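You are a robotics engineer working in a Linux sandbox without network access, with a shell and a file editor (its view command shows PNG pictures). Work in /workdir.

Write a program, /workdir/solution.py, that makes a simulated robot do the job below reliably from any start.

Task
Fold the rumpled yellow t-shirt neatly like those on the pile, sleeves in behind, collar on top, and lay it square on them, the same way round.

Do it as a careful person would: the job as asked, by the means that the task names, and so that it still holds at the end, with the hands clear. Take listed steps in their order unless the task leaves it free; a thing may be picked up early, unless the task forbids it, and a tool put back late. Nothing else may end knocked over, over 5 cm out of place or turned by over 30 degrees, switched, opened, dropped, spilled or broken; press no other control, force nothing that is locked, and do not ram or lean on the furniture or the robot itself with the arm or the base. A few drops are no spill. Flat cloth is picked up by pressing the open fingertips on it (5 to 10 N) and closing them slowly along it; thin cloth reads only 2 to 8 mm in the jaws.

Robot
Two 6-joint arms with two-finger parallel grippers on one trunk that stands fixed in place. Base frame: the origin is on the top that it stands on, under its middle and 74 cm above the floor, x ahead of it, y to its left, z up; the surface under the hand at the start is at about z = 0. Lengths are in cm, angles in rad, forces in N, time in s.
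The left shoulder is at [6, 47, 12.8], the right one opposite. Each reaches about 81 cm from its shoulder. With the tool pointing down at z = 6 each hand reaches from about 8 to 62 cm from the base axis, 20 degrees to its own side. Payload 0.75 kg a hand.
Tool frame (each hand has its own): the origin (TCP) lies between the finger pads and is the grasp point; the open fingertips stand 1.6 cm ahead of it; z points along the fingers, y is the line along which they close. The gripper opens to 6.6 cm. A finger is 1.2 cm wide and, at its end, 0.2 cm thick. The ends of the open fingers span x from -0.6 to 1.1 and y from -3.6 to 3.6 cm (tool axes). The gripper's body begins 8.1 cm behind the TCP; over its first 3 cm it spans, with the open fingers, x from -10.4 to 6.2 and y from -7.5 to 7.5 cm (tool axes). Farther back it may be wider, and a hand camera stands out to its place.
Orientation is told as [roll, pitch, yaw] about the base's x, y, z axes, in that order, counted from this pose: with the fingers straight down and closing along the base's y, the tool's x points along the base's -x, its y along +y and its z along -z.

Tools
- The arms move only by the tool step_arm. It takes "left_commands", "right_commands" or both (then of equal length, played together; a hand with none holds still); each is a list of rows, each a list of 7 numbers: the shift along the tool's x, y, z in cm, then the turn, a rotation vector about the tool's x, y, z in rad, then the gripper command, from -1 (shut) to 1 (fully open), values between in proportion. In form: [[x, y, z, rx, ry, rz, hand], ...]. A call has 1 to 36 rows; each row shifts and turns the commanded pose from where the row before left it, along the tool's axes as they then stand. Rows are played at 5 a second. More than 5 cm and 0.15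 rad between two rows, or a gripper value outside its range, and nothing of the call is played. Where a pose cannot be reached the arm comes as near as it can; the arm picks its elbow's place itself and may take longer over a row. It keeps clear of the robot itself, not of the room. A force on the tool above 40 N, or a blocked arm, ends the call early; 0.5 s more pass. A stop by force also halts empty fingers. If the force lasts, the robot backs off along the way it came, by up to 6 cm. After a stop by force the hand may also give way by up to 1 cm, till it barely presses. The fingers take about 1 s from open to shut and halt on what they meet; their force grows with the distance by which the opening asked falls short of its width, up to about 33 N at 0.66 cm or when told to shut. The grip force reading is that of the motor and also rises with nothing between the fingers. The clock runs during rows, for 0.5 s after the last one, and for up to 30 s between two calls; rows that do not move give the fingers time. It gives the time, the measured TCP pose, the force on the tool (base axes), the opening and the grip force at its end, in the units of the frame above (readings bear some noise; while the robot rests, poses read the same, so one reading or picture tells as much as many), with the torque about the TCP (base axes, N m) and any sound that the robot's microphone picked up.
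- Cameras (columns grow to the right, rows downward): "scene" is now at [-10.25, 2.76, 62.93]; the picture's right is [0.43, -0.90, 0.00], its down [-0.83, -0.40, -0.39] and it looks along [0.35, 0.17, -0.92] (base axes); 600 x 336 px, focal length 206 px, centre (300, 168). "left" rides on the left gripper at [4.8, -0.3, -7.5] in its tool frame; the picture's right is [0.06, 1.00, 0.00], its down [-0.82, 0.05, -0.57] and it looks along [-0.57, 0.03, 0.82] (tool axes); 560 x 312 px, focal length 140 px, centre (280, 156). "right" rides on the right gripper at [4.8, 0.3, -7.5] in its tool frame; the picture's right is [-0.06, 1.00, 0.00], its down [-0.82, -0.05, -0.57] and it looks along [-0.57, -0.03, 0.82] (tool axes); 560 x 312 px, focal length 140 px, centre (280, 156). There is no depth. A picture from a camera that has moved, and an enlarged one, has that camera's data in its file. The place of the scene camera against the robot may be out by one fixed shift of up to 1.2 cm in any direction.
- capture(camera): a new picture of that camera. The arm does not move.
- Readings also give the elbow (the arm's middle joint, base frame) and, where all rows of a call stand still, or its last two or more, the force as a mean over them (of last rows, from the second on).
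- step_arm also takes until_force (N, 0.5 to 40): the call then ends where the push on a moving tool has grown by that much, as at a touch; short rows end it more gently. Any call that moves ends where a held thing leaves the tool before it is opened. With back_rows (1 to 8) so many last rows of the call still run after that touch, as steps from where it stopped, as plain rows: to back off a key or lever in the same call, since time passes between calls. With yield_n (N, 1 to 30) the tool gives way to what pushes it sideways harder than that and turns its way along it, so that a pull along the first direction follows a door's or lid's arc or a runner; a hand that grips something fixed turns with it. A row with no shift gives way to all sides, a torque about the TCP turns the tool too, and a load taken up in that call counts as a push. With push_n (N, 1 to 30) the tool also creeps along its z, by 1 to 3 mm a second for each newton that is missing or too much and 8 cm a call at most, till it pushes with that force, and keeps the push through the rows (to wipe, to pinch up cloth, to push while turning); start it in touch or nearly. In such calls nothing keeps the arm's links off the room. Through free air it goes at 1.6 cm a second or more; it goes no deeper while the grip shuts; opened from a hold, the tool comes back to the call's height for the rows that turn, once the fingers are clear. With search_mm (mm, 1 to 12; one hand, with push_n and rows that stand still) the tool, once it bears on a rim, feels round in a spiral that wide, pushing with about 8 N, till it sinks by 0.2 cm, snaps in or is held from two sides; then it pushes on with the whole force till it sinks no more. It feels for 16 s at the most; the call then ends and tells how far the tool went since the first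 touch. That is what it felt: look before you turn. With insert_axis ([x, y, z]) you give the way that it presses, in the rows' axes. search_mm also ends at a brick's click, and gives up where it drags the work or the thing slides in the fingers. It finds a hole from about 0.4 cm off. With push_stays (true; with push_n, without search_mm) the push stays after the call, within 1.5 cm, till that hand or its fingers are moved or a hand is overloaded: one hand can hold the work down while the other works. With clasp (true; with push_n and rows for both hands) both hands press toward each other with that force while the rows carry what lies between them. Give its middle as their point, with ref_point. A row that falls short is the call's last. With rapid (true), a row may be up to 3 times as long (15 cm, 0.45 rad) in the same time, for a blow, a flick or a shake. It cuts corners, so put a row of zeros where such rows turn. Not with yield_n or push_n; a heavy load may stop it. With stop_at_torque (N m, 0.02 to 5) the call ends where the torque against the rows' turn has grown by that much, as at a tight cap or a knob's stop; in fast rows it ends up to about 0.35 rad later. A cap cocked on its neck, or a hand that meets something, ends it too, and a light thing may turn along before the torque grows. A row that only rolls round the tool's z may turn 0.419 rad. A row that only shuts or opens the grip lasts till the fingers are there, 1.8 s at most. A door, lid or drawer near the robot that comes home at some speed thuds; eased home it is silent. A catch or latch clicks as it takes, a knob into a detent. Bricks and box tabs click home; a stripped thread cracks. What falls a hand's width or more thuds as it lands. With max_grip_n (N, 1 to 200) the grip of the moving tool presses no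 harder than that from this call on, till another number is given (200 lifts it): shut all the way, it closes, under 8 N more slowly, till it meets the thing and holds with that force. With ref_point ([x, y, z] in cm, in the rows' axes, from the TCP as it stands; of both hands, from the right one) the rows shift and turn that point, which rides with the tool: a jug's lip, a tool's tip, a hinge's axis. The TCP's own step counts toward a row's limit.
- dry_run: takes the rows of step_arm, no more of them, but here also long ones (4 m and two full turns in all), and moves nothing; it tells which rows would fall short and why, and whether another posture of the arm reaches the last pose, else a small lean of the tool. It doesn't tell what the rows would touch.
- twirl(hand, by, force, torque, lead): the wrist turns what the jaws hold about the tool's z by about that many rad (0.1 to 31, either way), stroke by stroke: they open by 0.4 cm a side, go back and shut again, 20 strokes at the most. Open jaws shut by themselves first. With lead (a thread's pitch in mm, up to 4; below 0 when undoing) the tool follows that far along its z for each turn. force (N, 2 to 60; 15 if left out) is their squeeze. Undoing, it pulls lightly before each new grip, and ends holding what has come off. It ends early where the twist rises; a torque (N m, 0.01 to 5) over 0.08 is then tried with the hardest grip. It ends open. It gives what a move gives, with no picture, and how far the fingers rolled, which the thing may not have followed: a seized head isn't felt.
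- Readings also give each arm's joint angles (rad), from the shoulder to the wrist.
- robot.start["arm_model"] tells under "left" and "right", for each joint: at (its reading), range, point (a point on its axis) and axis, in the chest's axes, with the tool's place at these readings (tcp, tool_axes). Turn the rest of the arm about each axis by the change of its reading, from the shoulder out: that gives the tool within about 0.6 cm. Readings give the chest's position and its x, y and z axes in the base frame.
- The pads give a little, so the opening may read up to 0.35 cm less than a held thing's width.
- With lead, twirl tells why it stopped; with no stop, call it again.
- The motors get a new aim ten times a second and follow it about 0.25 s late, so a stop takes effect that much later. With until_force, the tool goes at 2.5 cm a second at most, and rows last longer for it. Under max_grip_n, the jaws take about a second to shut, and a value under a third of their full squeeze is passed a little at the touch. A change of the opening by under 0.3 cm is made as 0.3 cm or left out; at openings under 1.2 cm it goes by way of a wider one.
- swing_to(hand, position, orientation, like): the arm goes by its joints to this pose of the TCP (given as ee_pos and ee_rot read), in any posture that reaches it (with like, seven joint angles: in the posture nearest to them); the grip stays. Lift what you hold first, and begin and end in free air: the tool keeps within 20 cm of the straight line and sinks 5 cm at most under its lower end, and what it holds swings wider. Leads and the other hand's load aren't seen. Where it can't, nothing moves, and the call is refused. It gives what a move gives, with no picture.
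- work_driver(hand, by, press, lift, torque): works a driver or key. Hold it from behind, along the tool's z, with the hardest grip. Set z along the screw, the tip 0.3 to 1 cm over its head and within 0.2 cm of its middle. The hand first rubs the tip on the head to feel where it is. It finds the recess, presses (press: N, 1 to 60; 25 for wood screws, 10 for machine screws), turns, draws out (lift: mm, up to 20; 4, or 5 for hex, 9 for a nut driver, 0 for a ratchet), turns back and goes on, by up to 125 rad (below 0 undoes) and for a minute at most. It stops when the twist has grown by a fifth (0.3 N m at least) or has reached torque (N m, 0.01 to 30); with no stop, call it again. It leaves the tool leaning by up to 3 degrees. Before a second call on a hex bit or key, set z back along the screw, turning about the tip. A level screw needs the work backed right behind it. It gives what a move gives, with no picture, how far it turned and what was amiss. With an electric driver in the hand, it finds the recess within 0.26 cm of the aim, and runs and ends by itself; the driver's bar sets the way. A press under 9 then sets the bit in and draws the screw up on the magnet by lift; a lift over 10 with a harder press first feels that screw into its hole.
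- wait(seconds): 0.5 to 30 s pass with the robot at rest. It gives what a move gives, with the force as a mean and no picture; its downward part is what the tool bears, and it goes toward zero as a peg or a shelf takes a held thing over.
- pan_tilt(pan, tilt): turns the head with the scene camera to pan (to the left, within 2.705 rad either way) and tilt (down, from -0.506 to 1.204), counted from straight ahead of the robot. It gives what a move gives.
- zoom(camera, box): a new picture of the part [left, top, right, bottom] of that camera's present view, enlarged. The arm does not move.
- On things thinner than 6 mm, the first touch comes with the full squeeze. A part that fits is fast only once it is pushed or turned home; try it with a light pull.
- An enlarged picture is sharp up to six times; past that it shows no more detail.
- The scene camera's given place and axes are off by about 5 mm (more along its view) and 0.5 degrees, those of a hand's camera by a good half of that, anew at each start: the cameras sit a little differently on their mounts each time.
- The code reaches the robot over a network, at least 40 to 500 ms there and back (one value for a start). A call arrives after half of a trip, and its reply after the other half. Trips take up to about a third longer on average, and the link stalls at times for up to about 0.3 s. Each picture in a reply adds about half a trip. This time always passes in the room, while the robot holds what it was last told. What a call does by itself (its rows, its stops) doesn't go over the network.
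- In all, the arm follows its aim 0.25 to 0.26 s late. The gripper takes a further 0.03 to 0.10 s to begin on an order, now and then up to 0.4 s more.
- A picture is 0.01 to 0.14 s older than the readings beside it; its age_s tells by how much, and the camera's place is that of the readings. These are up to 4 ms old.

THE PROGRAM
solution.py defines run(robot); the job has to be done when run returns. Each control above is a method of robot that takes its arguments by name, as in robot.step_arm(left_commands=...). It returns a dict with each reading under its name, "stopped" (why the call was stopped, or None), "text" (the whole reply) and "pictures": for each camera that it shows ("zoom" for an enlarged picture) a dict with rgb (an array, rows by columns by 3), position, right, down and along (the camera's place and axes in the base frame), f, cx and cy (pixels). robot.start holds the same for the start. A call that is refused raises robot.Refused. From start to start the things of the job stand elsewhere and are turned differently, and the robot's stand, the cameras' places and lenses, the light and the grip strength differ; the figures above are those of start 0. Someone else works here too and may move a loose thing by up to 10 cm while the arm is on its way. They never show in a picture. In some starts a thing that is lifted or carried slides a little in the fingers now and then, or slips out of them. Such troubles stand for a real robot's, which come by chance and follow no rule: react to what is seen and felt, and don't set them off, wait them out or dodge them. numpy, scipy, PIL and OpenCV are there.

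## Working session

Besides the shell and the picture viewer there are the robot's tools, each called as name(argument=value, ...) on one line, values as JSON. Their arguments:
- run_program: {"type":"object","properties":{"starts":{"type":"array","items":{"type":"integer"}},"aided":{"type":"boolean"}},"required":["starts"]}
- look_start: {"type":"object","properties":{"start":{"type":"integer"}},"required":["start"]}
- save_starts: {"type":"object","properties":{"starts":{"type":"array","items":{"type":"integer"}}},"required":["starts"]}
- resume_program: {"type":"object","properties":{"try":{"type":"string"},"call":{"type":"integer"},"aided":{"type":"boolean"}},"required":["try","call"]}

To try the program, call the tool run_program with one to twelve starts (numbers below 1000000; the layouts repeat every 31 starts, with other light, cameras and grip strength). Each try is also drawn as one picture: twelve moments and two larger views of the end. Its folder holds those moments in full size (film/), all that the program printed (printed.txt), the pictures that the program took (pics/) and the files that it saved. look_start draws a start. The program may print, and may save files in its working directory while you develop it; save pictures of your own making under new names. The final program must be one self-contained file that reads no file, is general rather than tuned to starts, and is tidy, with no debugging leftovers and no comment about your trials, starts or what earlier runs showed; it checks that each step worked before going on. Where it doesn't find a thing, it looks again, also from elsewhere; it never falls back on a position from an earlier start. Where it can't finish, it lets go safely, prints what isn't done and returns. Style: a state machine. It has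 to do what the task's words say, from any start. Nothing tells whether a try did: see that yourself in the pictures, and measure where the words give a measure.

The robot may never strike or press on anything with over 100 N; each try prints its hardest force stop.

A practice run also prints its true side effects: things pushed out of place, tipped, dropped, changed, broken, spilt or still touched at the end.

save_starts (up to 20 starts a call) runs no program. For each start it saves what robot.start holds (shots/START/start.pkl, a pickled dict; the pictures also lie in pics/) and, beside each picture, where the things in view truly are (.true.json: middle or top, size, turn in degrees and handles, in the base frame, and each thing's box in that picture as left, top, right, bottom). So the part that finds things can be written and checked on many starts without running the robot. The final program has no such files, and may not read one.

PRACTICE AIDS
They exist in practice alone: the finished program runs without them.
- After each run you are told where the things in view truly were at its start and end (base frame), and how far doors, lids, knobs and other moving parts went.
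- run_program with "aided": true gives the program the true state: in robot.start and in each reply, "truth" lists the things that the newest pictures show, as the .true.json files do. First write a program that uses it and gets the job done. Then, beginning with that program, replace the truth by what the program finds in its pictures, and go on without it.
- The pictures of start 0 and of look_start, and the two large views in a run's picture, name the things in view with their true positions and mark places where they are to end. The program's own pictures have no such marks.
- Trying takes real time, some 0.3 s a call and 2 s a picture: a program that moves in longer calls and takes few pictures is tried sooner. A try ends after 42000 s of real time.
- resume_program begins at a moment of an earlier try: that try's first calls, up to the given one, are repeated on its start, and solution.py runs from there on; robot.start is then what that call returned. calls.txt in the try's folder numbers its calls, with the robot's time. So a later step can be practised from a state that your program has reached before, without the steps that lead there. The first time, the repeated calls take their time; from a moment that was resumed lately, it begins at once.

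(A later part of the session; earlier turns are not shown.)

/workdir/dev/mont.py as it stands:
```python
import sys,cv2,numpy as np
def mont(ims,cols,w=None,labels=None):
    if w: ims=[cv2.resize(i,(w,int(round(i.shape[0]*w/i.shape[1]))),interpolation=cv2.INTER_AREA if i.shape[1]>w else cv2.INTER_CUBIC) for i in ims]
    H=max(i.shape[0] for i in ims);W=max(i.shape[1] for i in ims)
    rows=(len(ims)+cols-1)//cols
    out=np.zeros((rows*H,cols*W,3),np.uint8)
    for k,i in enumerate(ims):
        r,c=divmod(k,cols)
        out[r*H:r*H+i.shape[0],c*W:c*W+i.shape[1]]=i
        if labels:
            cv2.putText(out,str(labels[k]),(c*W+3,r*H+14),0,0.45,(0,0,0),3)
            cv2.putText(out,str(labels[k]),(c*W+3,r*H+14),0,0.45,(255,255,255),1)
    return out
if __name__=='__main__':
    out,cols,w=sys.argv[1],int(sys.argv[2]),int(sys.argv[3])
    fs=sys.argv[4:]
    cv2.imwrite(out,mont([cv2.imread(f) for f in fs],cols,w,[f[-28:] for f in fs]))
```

```bash
cd /workdir; ls runs | tr '\n' ' '; echo; ls runs/017_start14 | tr '\n' ' '; cat dev/sheet.py dev/variants.py dev/layer.py; ls old old/*
```

```text
003_start0 004_start12 005_start12 005_start13 005_start14 005_start16 006_start0 006_start1 006_start10 006_start13 006_start18 006_start19 006_start2 006_start23 006_start25 006_start28 006_start30 006_start5 007_start12 007_start13 007_start14 007_start16 007_start17 007_start19 007_start2 007_start25 007_start30 007_start43 007_start44 007_start5 008_start12 009_start16 010_start0 010_start11 010_start14 010_start15 010_start2 010_start21 010_start24 010_start25 010_start28 010_start4 010_start5 010_start9 011_start12 011_start14 011_start15 011_start2 011_start21 011_start24 011_start25 011_start28 011_start30 011_start4 011_start5 011_start9 012_start0 012_start1 012_start10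 012_start11 012_start16 012_start17 012_start18 012_start3 012_start30 013_start1 013_start14 013_start16 013_start18 013_start24 013_start25 013_start28 013_start3 013_start30 013_start4 013_start5 013_start9 014_start25 015_start12 015_start13 015_start14 015_start15 015_start19 015_start21 015_start24 015_start25 015_start30 015_start4 015_start5 015_start9 016_start19 016_start21 016_start25 016_start26 016_start27 016_start28 016_start29 016_start30 016_start5 016_start7 016_start8 016_start9 017_start12 017_start13 017_start14 017_start2 017_start21 017_start24 017_start25 017_start27 017_start29 017_start5 017_start8 017_start9 fake_start0 fake_start1 fake_start10 fake_start11 fake_start12 fake_start13 fake_start14 fake_start15 fake_start16 fake_start17 fake_start18 fake_start19 fake_start2 fake_start21 fake_start23 fake_start24 fake_start25 fake_start26 fake_start27 fake_start28 fake_start29 fake_start3 fake_start30 fake_start4 fake_start5 fake_start7 fake_start8 fake_start9 
calls.txt d01_look_shake_out.png d02_look_lay_by_shoulders.png d03_look_fold_first_side.png d04_look_fold_second_side.png d05_look_fold_in_half.png d06_grip.png d07_grip_left.png d08_grip_right.png d09_held.png d10_held_left.png d11_held_right.png d12_held.png d13_held.png d14_held.png d15_held.png d16_held.png d17_look_lay_on_pile.png d18_grip.png d19_grip_left.png d20_grip_right.png d21_grip.png d22_grip_left.png d23_grip_right.png d24_setback.png d25_look_lay_on_pile.png d26_grip.png d27_grip_left.png d28_grip_right.png d29_grip.png d30_grip_left.png d31_grip_right.png d32_setback.png d33_look_lay_on_pile.png d34_grip.png d35_grip_left.png d36_grip_right.png d37_grip.png d38_grip_left.png d39_grip_right.png d40_setback.png film film.png log.txt pics printed.txt solution.py times.txt truth.txt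 import sys,glob,cv2,numpy as np,re
sys.path.insert(0,'/workdir/dev')
from mont import mont
# sheet.py run starts(comma) regex cols width
run,starts,pat,cols,w=sys.argv[1],sys.argv[2].split(','),sys.argv[3],int(sys.argv[4]),int(sys.argv[5])
ims=[];lab=[]
for s in starts:
    for f in sorted(glob.glob(f'/workdir/runs/{run}_start{s}/d[0-9]*.png')):
        n=f.split('/')[-1][1:-4]
        if re.search(pat,n): im=cv2.imread(f); ims.append(cv2.resize(im,(w,w),interpolation=cv2.INTER_AREA)); lab.append(f'{s}:{n}')
cv2.imwrite('/workdir/view/a.png',mont(ims,cols,None,lab)); print(len(ims))


BASE = dict(air=0, verbose=1, TIME_LIMIT=125, MOST_SETBACKS=2, refolds=3, lenient=1)
TABLE = dict(DIRECT=False)
HIGHER = dict(HALF_FOLD_RISE=[(-7.8, 4), (-7.8, 14), (-7.8, 25), (-7.8, 37.3)], HALF_FOLD_SLOPE=[(-2, 37.3), (3.2, 36.3)] + PLEAT_SLOPE[5:].tolist())
SLIM = dict(HEM_CREASE=6.8)
VAR = {25: {}, 9: {**SLIM}, 5: dict(SPREAD=0.8), 2: {**SLIM}, 24: dict(SPREAD=0.0), 29: {}, 21: {**SLIM, 'SPREAD': 0.8},
       14: {**TABLE}, 12: {**TABLE, **SLIM}, 8: {**TABLE, **HIGHER}, 27: {**TABLE, **HIGHER, **SLIM}, 13: {**TABLE}}


# ================================================================ development layer
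import json, os, re, sys, time, traceback
np.set_printoptions(precision=1, suppress=True, linewidth=220)


class Spy:
    def __init__(S, r): S.r = r; S.start = r.start; S.Refused = r.Refused; S.n = 0; S.t = r.start.get('time', 0); S.last = None; S.truth = None; S.times = open('times.txt', 'w')
    def __getattr__(S, k):
        f = getattr(S.r, k)
        def g(**a):
            t = time.time(); o = f(**a); S.n += 1; dt = time.time() - t
            S.times.write('%d %s %d %.1f %.0f\n' % (S.n, k, len(a.get('left_commands') or a.get('right_commands') or ()), o.get('time', S.t) - S.t, dt)); S.times.flush()
            if dt > 330: print('   SLOW', S.n, k, '%.1f s sim %.0f s real' % (o.get('time', S.t) - S.t, dt), flush=True)
            S.t = o.get('time', S.t)
            if k in ('capture', 'zoom') and o.get('truth'):
                S.truth = [t for t in o['truth'] if t.get('name') == 'yellow t-shirt']
                with open('truth.txt', 'a') as fh: fh.write('%d %s\n' % (S.n, json.dumps([t for t in o['truth'] if 't-shirt' in t.get('name', '')])))
            if k in ('step_arm', 'swing_to'):
                S.last = o; extra = [l for l in o.get('text', '').split('\n') if not re.match(r'(time|left_|right_|chest|head|left joints|right joints)', l)]
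                if extra: print('   TEXT', S.n, ' / '.join(extra)[:330], flush=True)
            return o
        return g


class Canvas:
    def __init__(S, view, frame, half=32, ppc=7, z=0.4):
        S.f = frame; S.half = half; S.ppc = ppc; t = (np.arange(2 * half * ppc) + .5) / ppc - half
        S.im = view.sample(view.rgb, at_height(S.f.world(np.stack(np.meshgrid(t, -t), -1)), z))[..., ::-1].copy()
    def px(S, p): l = S.f.local(p); return np.round(np.stack([l[..., 0] + S.half, S.half - l[..., 1]], -1) * S.ppc - .5).astype(np.int32)
    def dot(S, p, col, r=3):
        for q in np.atleast_2d(S.px(np.array(p))): cv2.circle(S.im, tuple(map(int, q)), r, col, -1)


class DevHands(Hands):
    def logged(S, f, poses, thick, *args):
        a = S.arms; j = S.job; S.L = {s: [] for s in poses}; flush = a.flush; t = j.robot.t
        def logged():
            flush()
            for s, (p, _) in poses.items():
                shut = a.opening[s] == 0
                S.L[s].append('z%.1f F%.0f' % (a.place(s)[2], a.reading[s + '_ft_force'][2]) + (' e%s W%.2f' % ((a.place(s) - p)[:2], a.width(s)) if shut else ''))
            if thick and not j.puppet and all(a.opening[s] == 0 for s in poses): j.snap('grip', (a.place('left') + a.place('right')) / 2, 20, SIDES)
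        a.flush = logged
        try: f(poses, *args)
        except Setback:
            if not (j.V.get('lenient') and all(a.holds_cloth(s) for s in poses)): raise
        finally:
            a.flush = flush
            for s, (p, A) in poses.items():
                print('     press %s r=%.0f tilt=%.0f' % (s[0], np.linalg.norm((p - SHOULDER[s])[:2]), np.degrees(np.linalg.norm(lean_of(A)))), '>'.join(S.L[s]), '%.0fs' % (j.robot.t - t), flush=True)
                j.dots.append((a.place(s), (0, 0, 255)))
    def pinch(S, poses, opening, ridges=1): S.logged(super().pinch, poses, False, opening, ridges)
    def scoop(S, poses, layers): S.logged(super().scoop, poses, True, layers)
    def carry(S, leg, speed, rest=0):
        a = S.arms; j = S.job; late = j.last_move in Job.FOLDING[1:]
        if j.V.get('verbose'):
            c = [max(float(pose_costs(s, *leg[s][k], j.eyes.pile, leg[OTHER[s]][k][0] if len(leg) == 2 else None)) for s in leg) for k in range(len(next(iter(leg.values()))))]
            if max(c) > 6: print('     costs', np.round(c))
        super().carry(leg, speed, rest)
        if j.V.get('verbose') == 1: print('     carry', j.clock(), ' | '.join('%s %s lag%s w%.2f q%s' % (s[0], a.place(s), a.lag(s), a.width(s), np.array(a.reading[s + '_joint angles'])[[0, 1, 3, 4, 5, 6]]) for s in leg))
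        if late and not j.puppet:
            q = (a.place('left') + a.place('right')) / 2; j.snap('held', at_height(q, q[2] / 2 + 2), max(22, q[2] * .7), SIDES if rest else ())
            j.truth(j.laid_in if j.last_move is State.FOLD_IN_HALF else j.eyes.pile.frame, q)
    def lay(S, leg, speed, exact=1):
        super().lay(leg, speed, exact); a = S.arms; j = S.job
        print('     laid', j.clock(), ' | '.join('%s err%s w%.2f' % (s[0], a.place(s) - leg[s][-1][0], a.width(s)) for s in leg), flush=True); j.dots = j.dots[-2:] * (j.last_move is State.FOLD_SECOND_SIDE) + [(a.place(s), (255, 0, 0)) for s in leg]


class Dev(Job):
    def __init__(S, robot, V, puppet=None):
        super().__init__(Spy(robot)); S.V = V; S.hands = DevHands(S.arms); S.hands.job = S; S.t0 = time.time(); S.k = 0; S.dots = []; S.puppet = puppet
        for k, v in V.items():
            for o in (S, S.hands):
                if hasattr(o, k): setattr(o, k, v)
            if k in globals(): globals()[k] = np.array(v) if isinstance(v, list) else v
        find = S.eyes.find_pile
        def logged(*a):
            p = S.eyes.pile; e = find(*a); d = S.eyes.pile.shift_from(p) if p else 0
            if a or d > .5 or e > .3: print('   find_pile err %.2f shift %.1f' % (e, d))
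            return e
        S.eyes.find_pile = logged
        for st in State: setattr(S, st.value, S.wrap(st, getattr(S, st.value)))
    def truth(S, F, hands=None):
        L = lambda p: '(%.1f %.1f %.1f)' % (*F.local(p), p[2])
        for t in S.robot.truth or []: print('       truth', '' if hands is None else 'hands' + L(hands), 'neck', L(t['neck']) if 'neck' in t else '', 'own', ' '.join(map(L, t.get('own_corners', []))), 'top', t.get('top_z'), 'open', t.get('lies_open'), '' if hands is not None else 'corners ' + ' '.join(map(L, t.get('corners', []))), flush=True)
    def clock(S): return '[%d] %.0fs/%.0f' % (S.robot.n, S.robot.t, time.time() - S.t0)
    def wrap(S, st, f):
        def g():
            if st is not State.ASSESS: print(S.clock(), st.name, flush=True)
            try: r = f()
            except (Setback, S.robot.Refused):
                a = S.arms; print('   SETBACK', S.clock(), ' | '.join('%s %s w%.2f q%s' % (s[0], a.place(s), a.width(s), np.array(a.reading[s + '_joint angles'])[[0, 1, 3, 4, 5, 6]]) for s in SIDES), flush=True)
                if not S.puppet: S.snap('setback')
                raise
            if S.puppet: S.puppet.after(st, S)
            return r
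        return g
    def save(S, tag, im): S.k += 1; cv2.imwrite(f'd{S.k:02d}_{tag}.png', im)
    def snap(S, tag, pt=None, m=20, hands=()):
        e = S.eyes
        if pt is None: S.save(tag, S.robot.capture(camera='scene')['pictures']['scene']['rgb'][:, 130:470, ::-1].copy())
        else: S.save(tag, e.enlarge(np.array([pt + m * UP * .7, pt - m * UP * .7]), m * .6)['rgb'][:, 132:468, ::-1].copy())
        for s in hands: S.save(tag + '_' + s, S.robot.capture(camera=s)['pictures'][s]['rgb'][:, 100:460, ::-1].copy())
    def calibrate(S):
        if S.puppet: S.eyes.turn_head(); S.hands.go(Hands.REST, dict.fromkeys(SIDES, 0.0)); S.eyes.calibrated = True; return State.ASSESS
        r = super().calibrate(); print('   cal', [round(float(x), 4) for x in S.eyes.correction]); return r
    def _cheapest(S, options, kind=Plan):
        t = time.process_time()
        try: best = super()._cheapest(options, kind)
        except OutOfReach:
            print('   no plan', [(round(float(o[0]), 1), round(kind(S.eyes.pile, *o[1]).cost, 1)) for o in options]); raise
        S.plan = p = best[0]
        def tell(s, k):
            (q, R), (o, _) = ([p.starts[x], *(l[x][-1] for l in p.legs)][k] for x in (s, OTHER[s] if kind is EdgePlan else s))
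            if kind is Plan: return round(math.degrees(yaw_of(R))), round(math.degrees(np.linalg.norm(lean_of(R))))
            D = unit(o - q); return tuple(round(float(x), 1) for x in (R[:, 2] @ D, R[:, 2] @ np.cross(D, UP) * S.survey.edge_of[s], R[2, 2]))
        print('   plan', [round(float(o[0]), 1) for o in options], round(p.cost, 1), [(x.world((0, -21)).round().tolist(), round(math.degrees(x.angle))) if isinstance(x, Frame) else x for x in best[1:]],
              {s[0]: [tell(s, k) for k in range(len(p.legs) + 1)] for s in p.starts}, '%.1fs' % (time.process_time() - t), flush=True)
        if S.puppet: S.puppet.planned(S, best)
        return best
    def _judge_packet(S):
        r = super()._judge_packet()
        if S.V.get('lenient') and S.trunk is not None and S.trunk.length < 30: return State.LAY_ON_PILE
        return r
    def _draw_trail(S):
        r = super()._draw_trail()
        if S.puppet: S.puppet.trail(*r)
        return r
    def assess(S):
        S.trunk = None; folded = S.folded; first = S.survey is None; r = super().assess(); s = S.sight; t = S.trunk
        if first: print('   pile', S.eyes.pile.frame.origin, '%.0f' % math.degrees(S.eyes.pile.frame.angle), 'strips', {f'{k[0]}{k[1][0]}': (round(c, 1), F.world((0, -21)).round().tolist(), round(math.degrees(F.angle))) for k, (c, F) in S.survey.strips.items()})
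        o = '%s look area %.0f print %.0f' % (S.clock(), s.silhouette.area, len(s.print) / 36)
        if not S.folded: o += ' collar %.2f hems %s' % (likely_collars(s.silhouette)[0][0], [round(h[0], 1) for h in likely_hems(s.silhouette)[:2]])
        if t: o += ' | folded %s len %.1f top %.1f hem(r %.2f s %.2f) ' % (folded, t.length, t.top, t.hem.roughness, t.hem.slope) + ' '.join('side%d(%.1f..%.1f r %.2f b %.1f%s)' % (w, t.reach(w, -5), t.reach(w, -40), e.roughness, e.bulge, '' if e.seen else ' unseen') for w, e in t.sides.items()) + ' print %s wr %.0f' % (t.frame.local(s.print_middle), s.wrinkles(t))
        print(o, flush=True)
        if t: S.truth(t.frame)
        if t:
            C = Canvas(s.view, t.frame.moved((0, -21)), 26, 9, .8) if t.length > 28 else Canvas(s.view, t.frame.moved((0, -11)), 18, 13, 1.3)
            for u in (-9, 9): C.dot(t.frame.world([(u, v) for v in range(-44, 3, 3)]), (255, 255, 255), 1)
            C.dot(t.frame.origin, (0, 255, 0), 2)
        else: C = Canvas(s.view, Frame(s.silhouette.centre, 0))
        for p, c in S.dots[-4:]: C.dot(p[:2], c)
        S.dots = []; S.save('look_' + r.value, C.im); return r
    def check_pile(S):
        r = super().check_pile()
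        if not S.puppet:
            e = S.eyes; e.capture(); Pf = e.pile.frame; v = e.close_up(at_height(Pf.origin, 7), 17); C = Canvas(v, Pf, 20, 11, 8); C.dot(resampled(e.pile.corners()[:4, :2], 1.5), (0, 0, 255), 1); S.save('end', C.im)
            S.truth(Pf); print('   END pile', [round(float(x), 2) for x in (*Pf.origin, Pf.angle)], r)
        return r
    def done(S):
        super().done()
        if not S.puppet:
            with contextlib.suppress(Setback, S.robot.Refused):
                s = 'left' if S.eyes.pile.frame.origin[1] > 0 else 'right'; q = at_height(S.eyes.pile.frame.origin, 7); S.hands.go({s: outward(s, q + at_height(14 * unit((SHOULDER[s] - q)[:2]), 9), .9)})
                S.save('side', S.robot.capture(camera=s)['pictures'][s]['rgb'][:, 124:436, ::-1].copy()); S.hands.park()


def run(robot):
    out = sys.stdout; sys.stdout = open('log.txt', 'w'); no = int((re.findall(r'start(\d+)', os.getcwd()) or [0])[-1]); V = {**BASE, **VAR.get(no % 31, {})}; print(VAR.get(no % 31))
    puppet = Puppet(robot, True, V) if V.get('air') else None; job = Dev(puppet or robot, V, puppet)
    try: job.run()
    except Exception: traceback.print_exc(file=sys.stdout); print('CRASH', job.clock())
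    print('FINISHED', job.clock(), 'setbacks', job.setbacks); sys.stdout.flush(); sys.stdout = out
old/sol013.py
old/sol_010.py

old:
sol013.py
sol_010.py
src013
src015
src016
src_010
src_011
src_012a

old/src013:
a_geometry.py
b_motion.py
c_vision.py
d_pattern.py
e_room.py
f_plan.py
g_hands.py
h_survey.py
i_job.py

old/src015:
a_geometry.py
b_motion.py
c_vision.py
d_pattern.py
e_room.py
f_plan.py
g_hands.py
h_survey.py
i_job.py
layer.py

old/src016:
a_geometry.py
b_motion.py
c_vision.py
d_pattern.py
e_room.py
f_plan.py
g_hands.py
h_survey.py
i_job.py

old/src_010:
a_geometry.py
b_motion.py
c_vision.py
d_pattern.py
e_room.py
f_plan.py
g_hands.py

old/src_011:
a_geometry.py
b_motion.py
c_vision.py
d_pattern.py
e_room.py
f_plan.py
g_hands.py

old/src_012a:
a_geometry.py
b_motion.py
c_vision.py
d_pattern.py
e_room.py
f_plan.py
g_hands.py
h_survey.py
i_job.py
```

```bash
cd /workdir; python dev/sheet.py 015 25,9,5,4,24,15,19,21,30,12,13,14 'look_(fold_in_half|lay_on_pile)|end' 6 300; cp view/a.png view/b.png; python dev/sheet.py 017 25,9,5,2,24,29,21,14,12,8,27,13 'look_fold_(second|in_half|onto)' 7 270
```

```text
18
14
```

View /workdir/view/b.png

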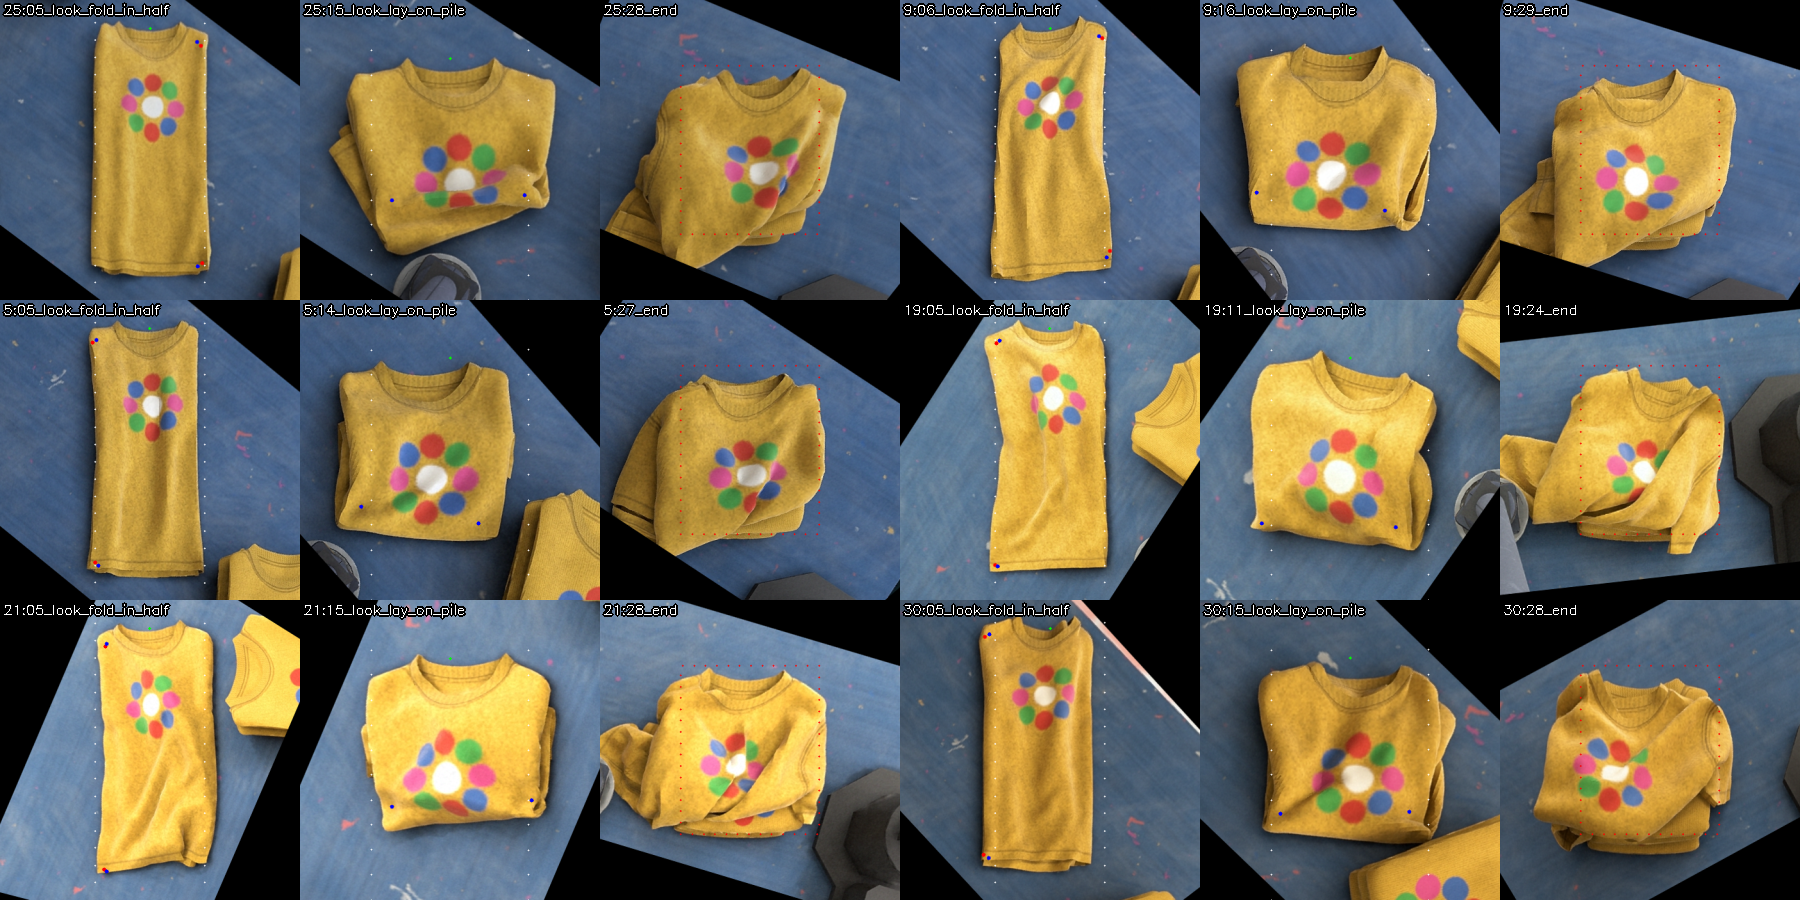

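View /workdir/view/a.png

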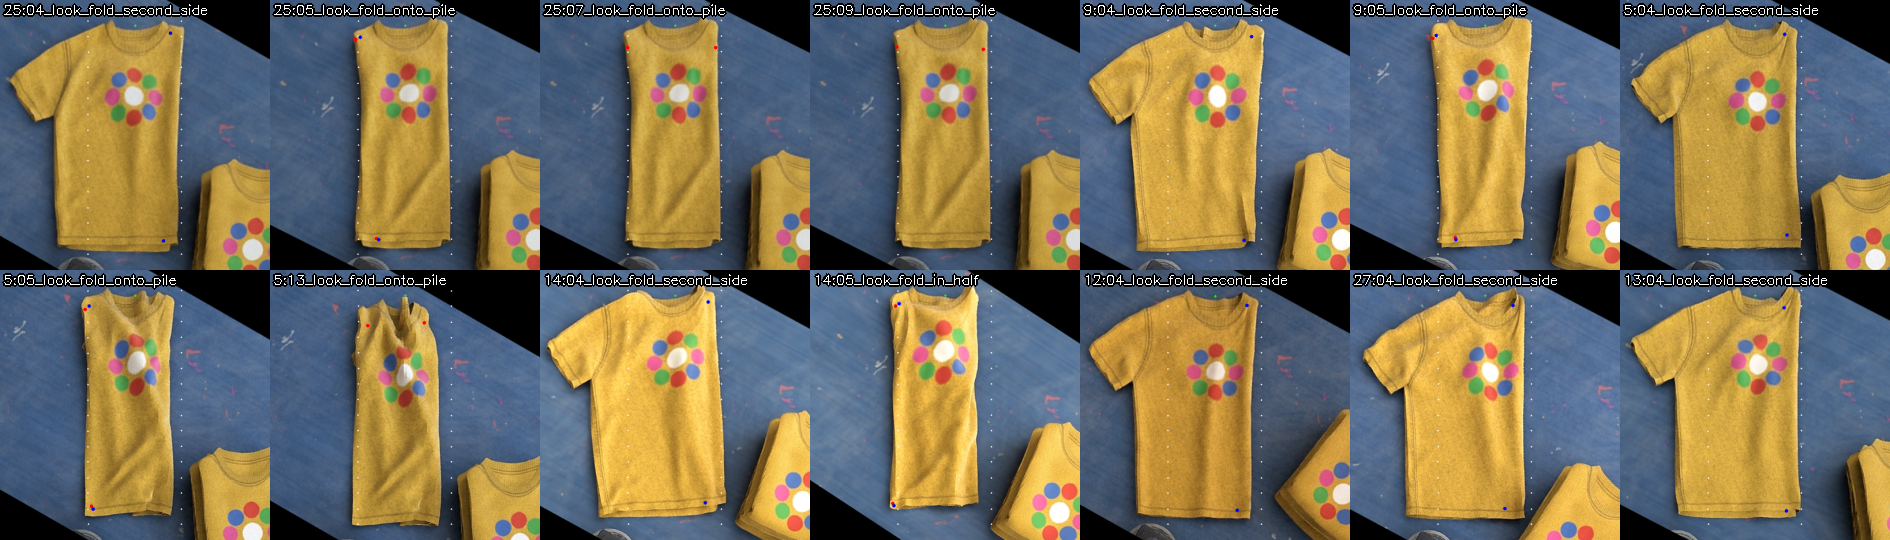

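```bash
cd /workdir; ls runs/010_start25 runs/010_start9 runs/014_start25 runs/015_start5 | tr '\n' ' '; echo; cat runs/010_start25/log.txt | cut -c1-220 | tail -40
```

```text
runs/010_start25: calls.txt d01_L0.png d02_trail.png d03_L1.png d04_sidehang.png d05_L2.png d06_sidehang.png d07_L3.png d08_sidehang.png d09_L4.png d10_sidehang.png d11_L5.png d12_sidehang.png d13_L6.png d14_sidehang.png film film.png log.txt pics printed.txt solution.py  runs/010_start9: calls.txt d01_L0.png d02_trail.png d03_L1.png d04_sidehang.png d05_L2.png d06_laid.png d07_laid.png d08_L3.png d09_laid.png d10_laid.png d11_half.png d12_s1.png film film.png log.txt pics printed.txt solution.py  runs/014_start25: calls.txt film film.png pics printed.txt solution.py  runs/015_start5: calls.txt d01_look_shake_out.png d02_look_lay_by_shoulders.png d03_look_fold_first_side.png d04_look_fold_second_side.png d05_look_fold_in_half.png d06_grip_left.png d07_grip_right.png d08_grip_left.png d09_grip_right.png d10_held.png d11_held.png d12_held.png d13_setback.png d14_look_lay_on_pile.png d15_grip_left.png d16_grip_right.png d17_grip_left.png d18_grip_right.png d19_grip_left.png d20_grip_right.png d21_held.png d22_held.png d23_held_left.png d24_held_right.png d25_held.png d26_held.png d27_end.png d28_side.png film film.png log.txt pics printed.txt solution.py times.txt 
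   fits [(False, 0.49), (False, 1.16), (False, 1.16), (True, 2.13), (False, 1.94)]
   side [38.4, 35.9, 1.2, 1.9]
   plan side cost 0.7 {'right': [(120, 0), (58, 12), (54, 12)], 'left': [(-107, 15), (-135, 12), (-104, 12)]}
[33] 78s/1292 pinch side | r [38.3 -0.6  0.1] e=[0.5 0.1 0.6] w=0.37 | l [8.7 1.5 0.7] e=[0.9 0.  0.6] w=0.33
[34] 82s/1374 hang | l [-4.6 24.  34.3] e=[ 0.3 -0.  -0.2] w=0.33 q=[ 2.  -0.4  1.5 -0.   1.8 -0.3] F=[-1.4 -6.6  5.9] | r [ 0.8 -7.3 33.8] e=[ 0.1  0.2 -0.7] w=0.33 q=[ 1.8  0.2  0.9 -0.2  1.9  0.7] F=[ 3.6 -9.7 -9.6]
[41] 93s look L2 area=1253 ([[19.5, -9.8, 1.0], [38.7, -1.6, 2.4], [34.6, 31.0, 2.7], [14.4, 16.3, 0.2]], [14.9, 30.6, 0.2], 0.81, 3.9)
   hems [np.float64(6.0), np.float64(8.1), np.float64(13.1)]
   fits [(False, 1.0), (False, 1.04), (False, 1.27), (False, 1.27), (True, 1.68)]
   side [1.2, 1.1]
   plan side cost 0.7 {'right': [(99, 10), (62, 48), (68, 24)], 'left': [(18, 0), (-22, 60), (-22, 24)]}
[44] 110s/1789 pinch side | r [40.7  1.4  0.3] e=[0.3 0.3 0.6] w=0.41 | l [36.4 31.2  0.4] e=[1.  0.1 0.6] w=0.37
[45] 114s/1892 hang | l [61.6 23.7 34.1] e=[-0.1 -0.3 -0.4] w=0.37 q=[ 0.2  0.3  1.   0.7  1.  -0.4] F=[-12.6   1.   -6.3] | r [50.5 -6.2 33.3] e=[ 0.1  0.8 -1.2] w=0.33 q=[ 0.7  0.4  0.8  0.1  1.1 -0.4] F=[11.  11.4  6.
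[52] 126s look L3 area=1276 ([[32.0, -3.1, 0.2], [12.7, 5.7, 0.4], [20.0, 39.0, 2.3], [50.9, 20.7, 0.2]], [43.5, 34.5, 0.2], 0.82, 3.5)
   hems [np.float64(6.7), np.float64(10.3), np.float64(12.5)]
   fits [(False, 1.12), (False, 1.28), (False, 1.27), (False, 1.2), (True, 1.65)]
   side [1.0, 0.8]
   plan side cost 0.4 {'right': [(52, 0), (52, 48), (58, 24)], 'left': [(-32, 0), (-32, 60), (-26, 24)]}
[55] 148s/2379 pinch side | r [13.7  7.3  0.4] e=[ 0.7 -0.2  0.6] w=0.41 | l [22.3 38.7  0.3] e=[ 1.2 -0.   0.6] w=0.33
[56] 152s/2480 hang | l [62.2 24.1 34.6] e=[ 0.4 -0.3  0.1] w=0.33 q=[ 0.2  0.4  1.   0.7  1.  -0.5] F=[-11.7   0.9  -5.1] | r [50.1 -7.5 34.3] e=[-0.1  0.  -0.2] w=0.37 q=[ 0.7  0.3  0.9  0.2  1.1 -0.2] F=[6.6 6.6 5.8]
[63] 163s look L4 area=1404 ([[31.6, -4.4, 0.2], [11.8, 3.6, 0.3], [19.2, 35.7, 0.1], [59.0, 12.4, 0.7]], [44.4, 31.7, 0.2], 0.91, 2.8)
   hems [np.float64(12.3), np.float64(12.9), np.float64(15.4)]
   fits [(False, 0.54), (False, 0.66), (False, 0.98), (False, 0.99), (True, 1.01)]
   side [1.0, 1.0]
   plan side cost 0.5 {'right': [(68, 0), (108, 12), (88, 12)], 'left': [(-29, 15), (-14, 12), (-22, 12)]}
[66] 184s/3042 pinch side | r [33.  -4.   0.3] e=[0.2 0.1 0.6] w=0.59 | l [58.5 11.6  0.4] e=[ 1.4 -0.3  0.6] w=0.33
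[67] 190s/3195 hang | l [-3.7 22.7 33.1] e=[ 1.2  0.4 -1.4] w=0.37 q=[ 2.1 -0.3  1.5 -0.2  1.9  1.8] F=[ 2.7  2.9 -5.3] | r [ 0.8 -9.1 33.4] e=[ 0.1 -0.3 -1.1] w=0.48 q=[ 1.7  0.1  1.1  0.1  1.9 -0.2] F=[ 0.2 -2.8 -4. ]
[74] 200s look L5 area=1199 ([[39.5, -2.0, 0.5], [21.3, -9.0, 0.2], [0.6, 9.9, 0.1], [37.3, 29.9, 0.8]], [12.6, 25.2, 0.2], 0.78, 3.0)
   hems [np.float64(6.2), np.float64(10.0), np.float64(17.2)]
   fits [(False, 1.27), (False, 1.55), (False, 1.62), (False, 1.44), (True, 2.1)]
   side [1.4, 1.4]
   plan side cost 0.8 {'right': [(118, 5), (98, 12), (88, 12)], 'left': [(9, 0), (-34, 12), (-36, 0)]}
[77] 216s/3731 pinch side | r [40.4 -1.3  0.1] e=[ 0.2 -0.1  0.6] w=0.63 | l [36.5 28.2  0.3] e=[ 1.8 -0.2  0.6] w=0.41
[78] 221s/3867 hang | l [-3.5 23.3 33.5] e=[ 1.4  0.6 -1. ] w=0.41 q=[ 1.8 -0.3  1.5  0.2  1.9  1.3] F=[ 1.9  3.2 -6.4] | r [ 0.3 -9.  33.4] e=[-0.5  0.4 -1.1] w=0.59 q=[ 1.8  0.   1.1 -0.1  1.8  0. ] F=[-0.5 10.4  6.2]
[85] 231s look L6 area=1191 ([[39.8, -1.7, 0.8], [24.4, -5.1, 0.2], [1.2, 8.4, 0.1], [38.0, 30.7, 0.8]], [13.2, 25.5, 0.2], 0.77, 3.0)
   hems [np.float64(7.9), np.float64(16.4), np.float64(17.5)]
   fits [(False, 1.23), (False, 1.35), (False, 1.43), (False, 1.43), (True, 2.03)]
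   side [1.4, 1.3]
   plan side cost 0.8 {'right': [(7, 0), (17, 48), (38, 24)], 'left': [(20, 0), (-17, 60), (-21, 24)]}
[88] 243s/4200 pinch side | r [41.  -2.3  0.5] e=[0.2 0.  0.6] w=0.37 | l [37.1 29.1  0.3] e=[ 2.1 -0.3  0.6] w=0.33
[89] 248s/4294 hang | l [62.7 23.8 34. ] e=[ 0.9 -0.6 -0.5] w=0.3 q=[ 0.2  0.4  0.9  0.7  1.  -0.2] F=[-11.4   0.   -5.9] | r [50.2 -7.1 32.8] e=[ 0.   0.5 -1.7] w=0.37 q=[0.7 0.3 0.9 0.2 1.1 0.4] F=[11.3 11.5  6.6]
```

```bash
cd /workdir; python dev/sheet.py 010 0,11,14,15,2,21,24,28,4,5,9 'laid|half|s1' 7 270; cp view/a.png view/b.png; python dev/sheet.py 015 5,21,9 'held$|look_lay_on|look_fold_in' 8 235; grep -n -A28 'def fold_in_half' old/src015/i_job.py; grep -n 'HALF\|PLEAT' old/src015/h_survey.py; grep -n 'LOW' runs/015_start5/solution.py | head
```

```text
30
27
353:    def fold_in_half(self):
354-        """Lifts the strip's middle and draws it over the hem, so that the hem's half rolls under the collar's."""
355-        trunk, frame = self.trunk, self.trunk.frame
356-        spots = self._edge_spots((trunk.top - trunk.length - self.HEM_SHORT) / 2, self.HALF_INSET)
357-        ends = {side: frame.world(spot + (0.3 * np.sign(spot[0]), -HALF_FOLD_TRAVEL)) for side, spot in spots.items()}
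358-        legs = [{side: lay_points(ends[side], -frame.v, profile) for side in SIDES} for profile in (HALF_FOLD_RISE, HALF_FOLD_SLOPE)]
359-        pinches = {side: Pinch(frame.world(spot), frame.angle, 0.5, 12) for side, spot in spots.items()}
360-        plan, = self._cheapest([(0, (pinches, legs, 4.0))])
361-        self.hands.pinch(plan.starts, self.HALF_OPENING, layers=4)
362-        self.last_move, self.laid_in = State.FOLD_IN_HALF, frame
363-        self.hands.carry(plan.legs[0], 2.5)
364-        self.hands.lay(plan.legs[1], 2.8, exact=2)
365-        self.hands.let_go(SIDES, self.RELEASE + 0.7, -self.SWEEP * frame.v)
366-        return State.ASSESS
367-
368-    def _packet_level(self):
369-        """Where the middle of the fingers has to come down to catch the shoulders and the hem under them."""
370-        return -0.4 - self.PACKET_GRIP - self.PACKET_OPENING / 2
371-
372-    def lay_on_pile(self):
373-        """Lifts the folded shirt by its shoulders and the hem under them and lays it on the pile."""
374-        trunk, frame, opening = self.trunk, self.trunk.frame, self.PACKET_OPENING
375-        level = self._packet_level()
376-        spots = self._edge_spots(level, self.PACKET_INSET)
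377-        middle = np.array([trunk.reach(1, -10) - trunk.reach(-1, -10), trunk.top - trunk.length]) / 2
378-        held = {side: spot - middle + (0.2 * np.sign(spot[0]), -opening / 2) for side, spot in spots.items()}
379-        pinches = {side: Pinch(frame.world(spot), frame.angle, 0.8, 12) for side, spot in spots.items()}
380-
381-        def legs_from(points):
106:BODY = lattice(np.linspace(-HALF_WIDTH, HALF_WIDTH, 9), np.linspace(-LENGTH, -2, 11))
117:HALF_FOLD_RISE = np.array([(26, 4), (28.5, 9), (32, 15)])
118:HALF_FOLD_SLOPE = np.array([(24, 15.5), (17, 15.3), (12, 13.5), (7.5, 10), (3.2, 5.5), (0, 1.5)])
119:HALF_FOLD_TRAVEL = 25.0
150:        later += places.pair(middle) + places.pair(middle, (0, 7), 15) + places.pair(middle, (0, -HALF_FOLD_TRAVEL))
151:        later += 0.5 * places.firm(*lattice((-CREASE, 0, CREASE), [-22 - HALF_FOLD_TRAVEL]))
152:        later += sum(0.15 * excess(11 - self.pile.distance(places.world((u, -21 - HALF_FOLD_TRAVEL)))) for u in (-9, 9))
1731:            if dt > 330: print('   SLOW', S.n, k, '%.1f s sim %.0f s real' % (o.get('time', S.t) - S.t, dt), flush=True)
1939:LOW = dict(HALF_FOLD_TRAVEL=23.0, HALF_FOLD_RISE=[(25, 4), (29, 8.5), (35, 12)], HALF_FOLD_SLOPE=[(24, 12.3), (15, 12.3), (9, 12), (5.5, 9), (2.5, 5.3), (0, 1.5)])
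1941:VAR = {25: {}, 9: {**RIM}, 24: {**ASTRIDE, **SWEPT}, 4: {**HIGH, 'PACKET_OPENING': 5.8}, 5: {**LOW, **RIM, **SWEPT},
1942:       14: {**ASTRIDE}, 30: {**HIGH, **RIM}, 21: {**LOW, **ASTRIDE, 'roll': 0, **SWEPT}, 12: {**SWEPT, 'PACKET_OPENING': 3.6},
1943:       15: {**HIGH, **ASTRIDE, **SWEPT}, 19: {**LOW}, 13: {**RIM, 'PACKET_OPENING': 5.5}}
```

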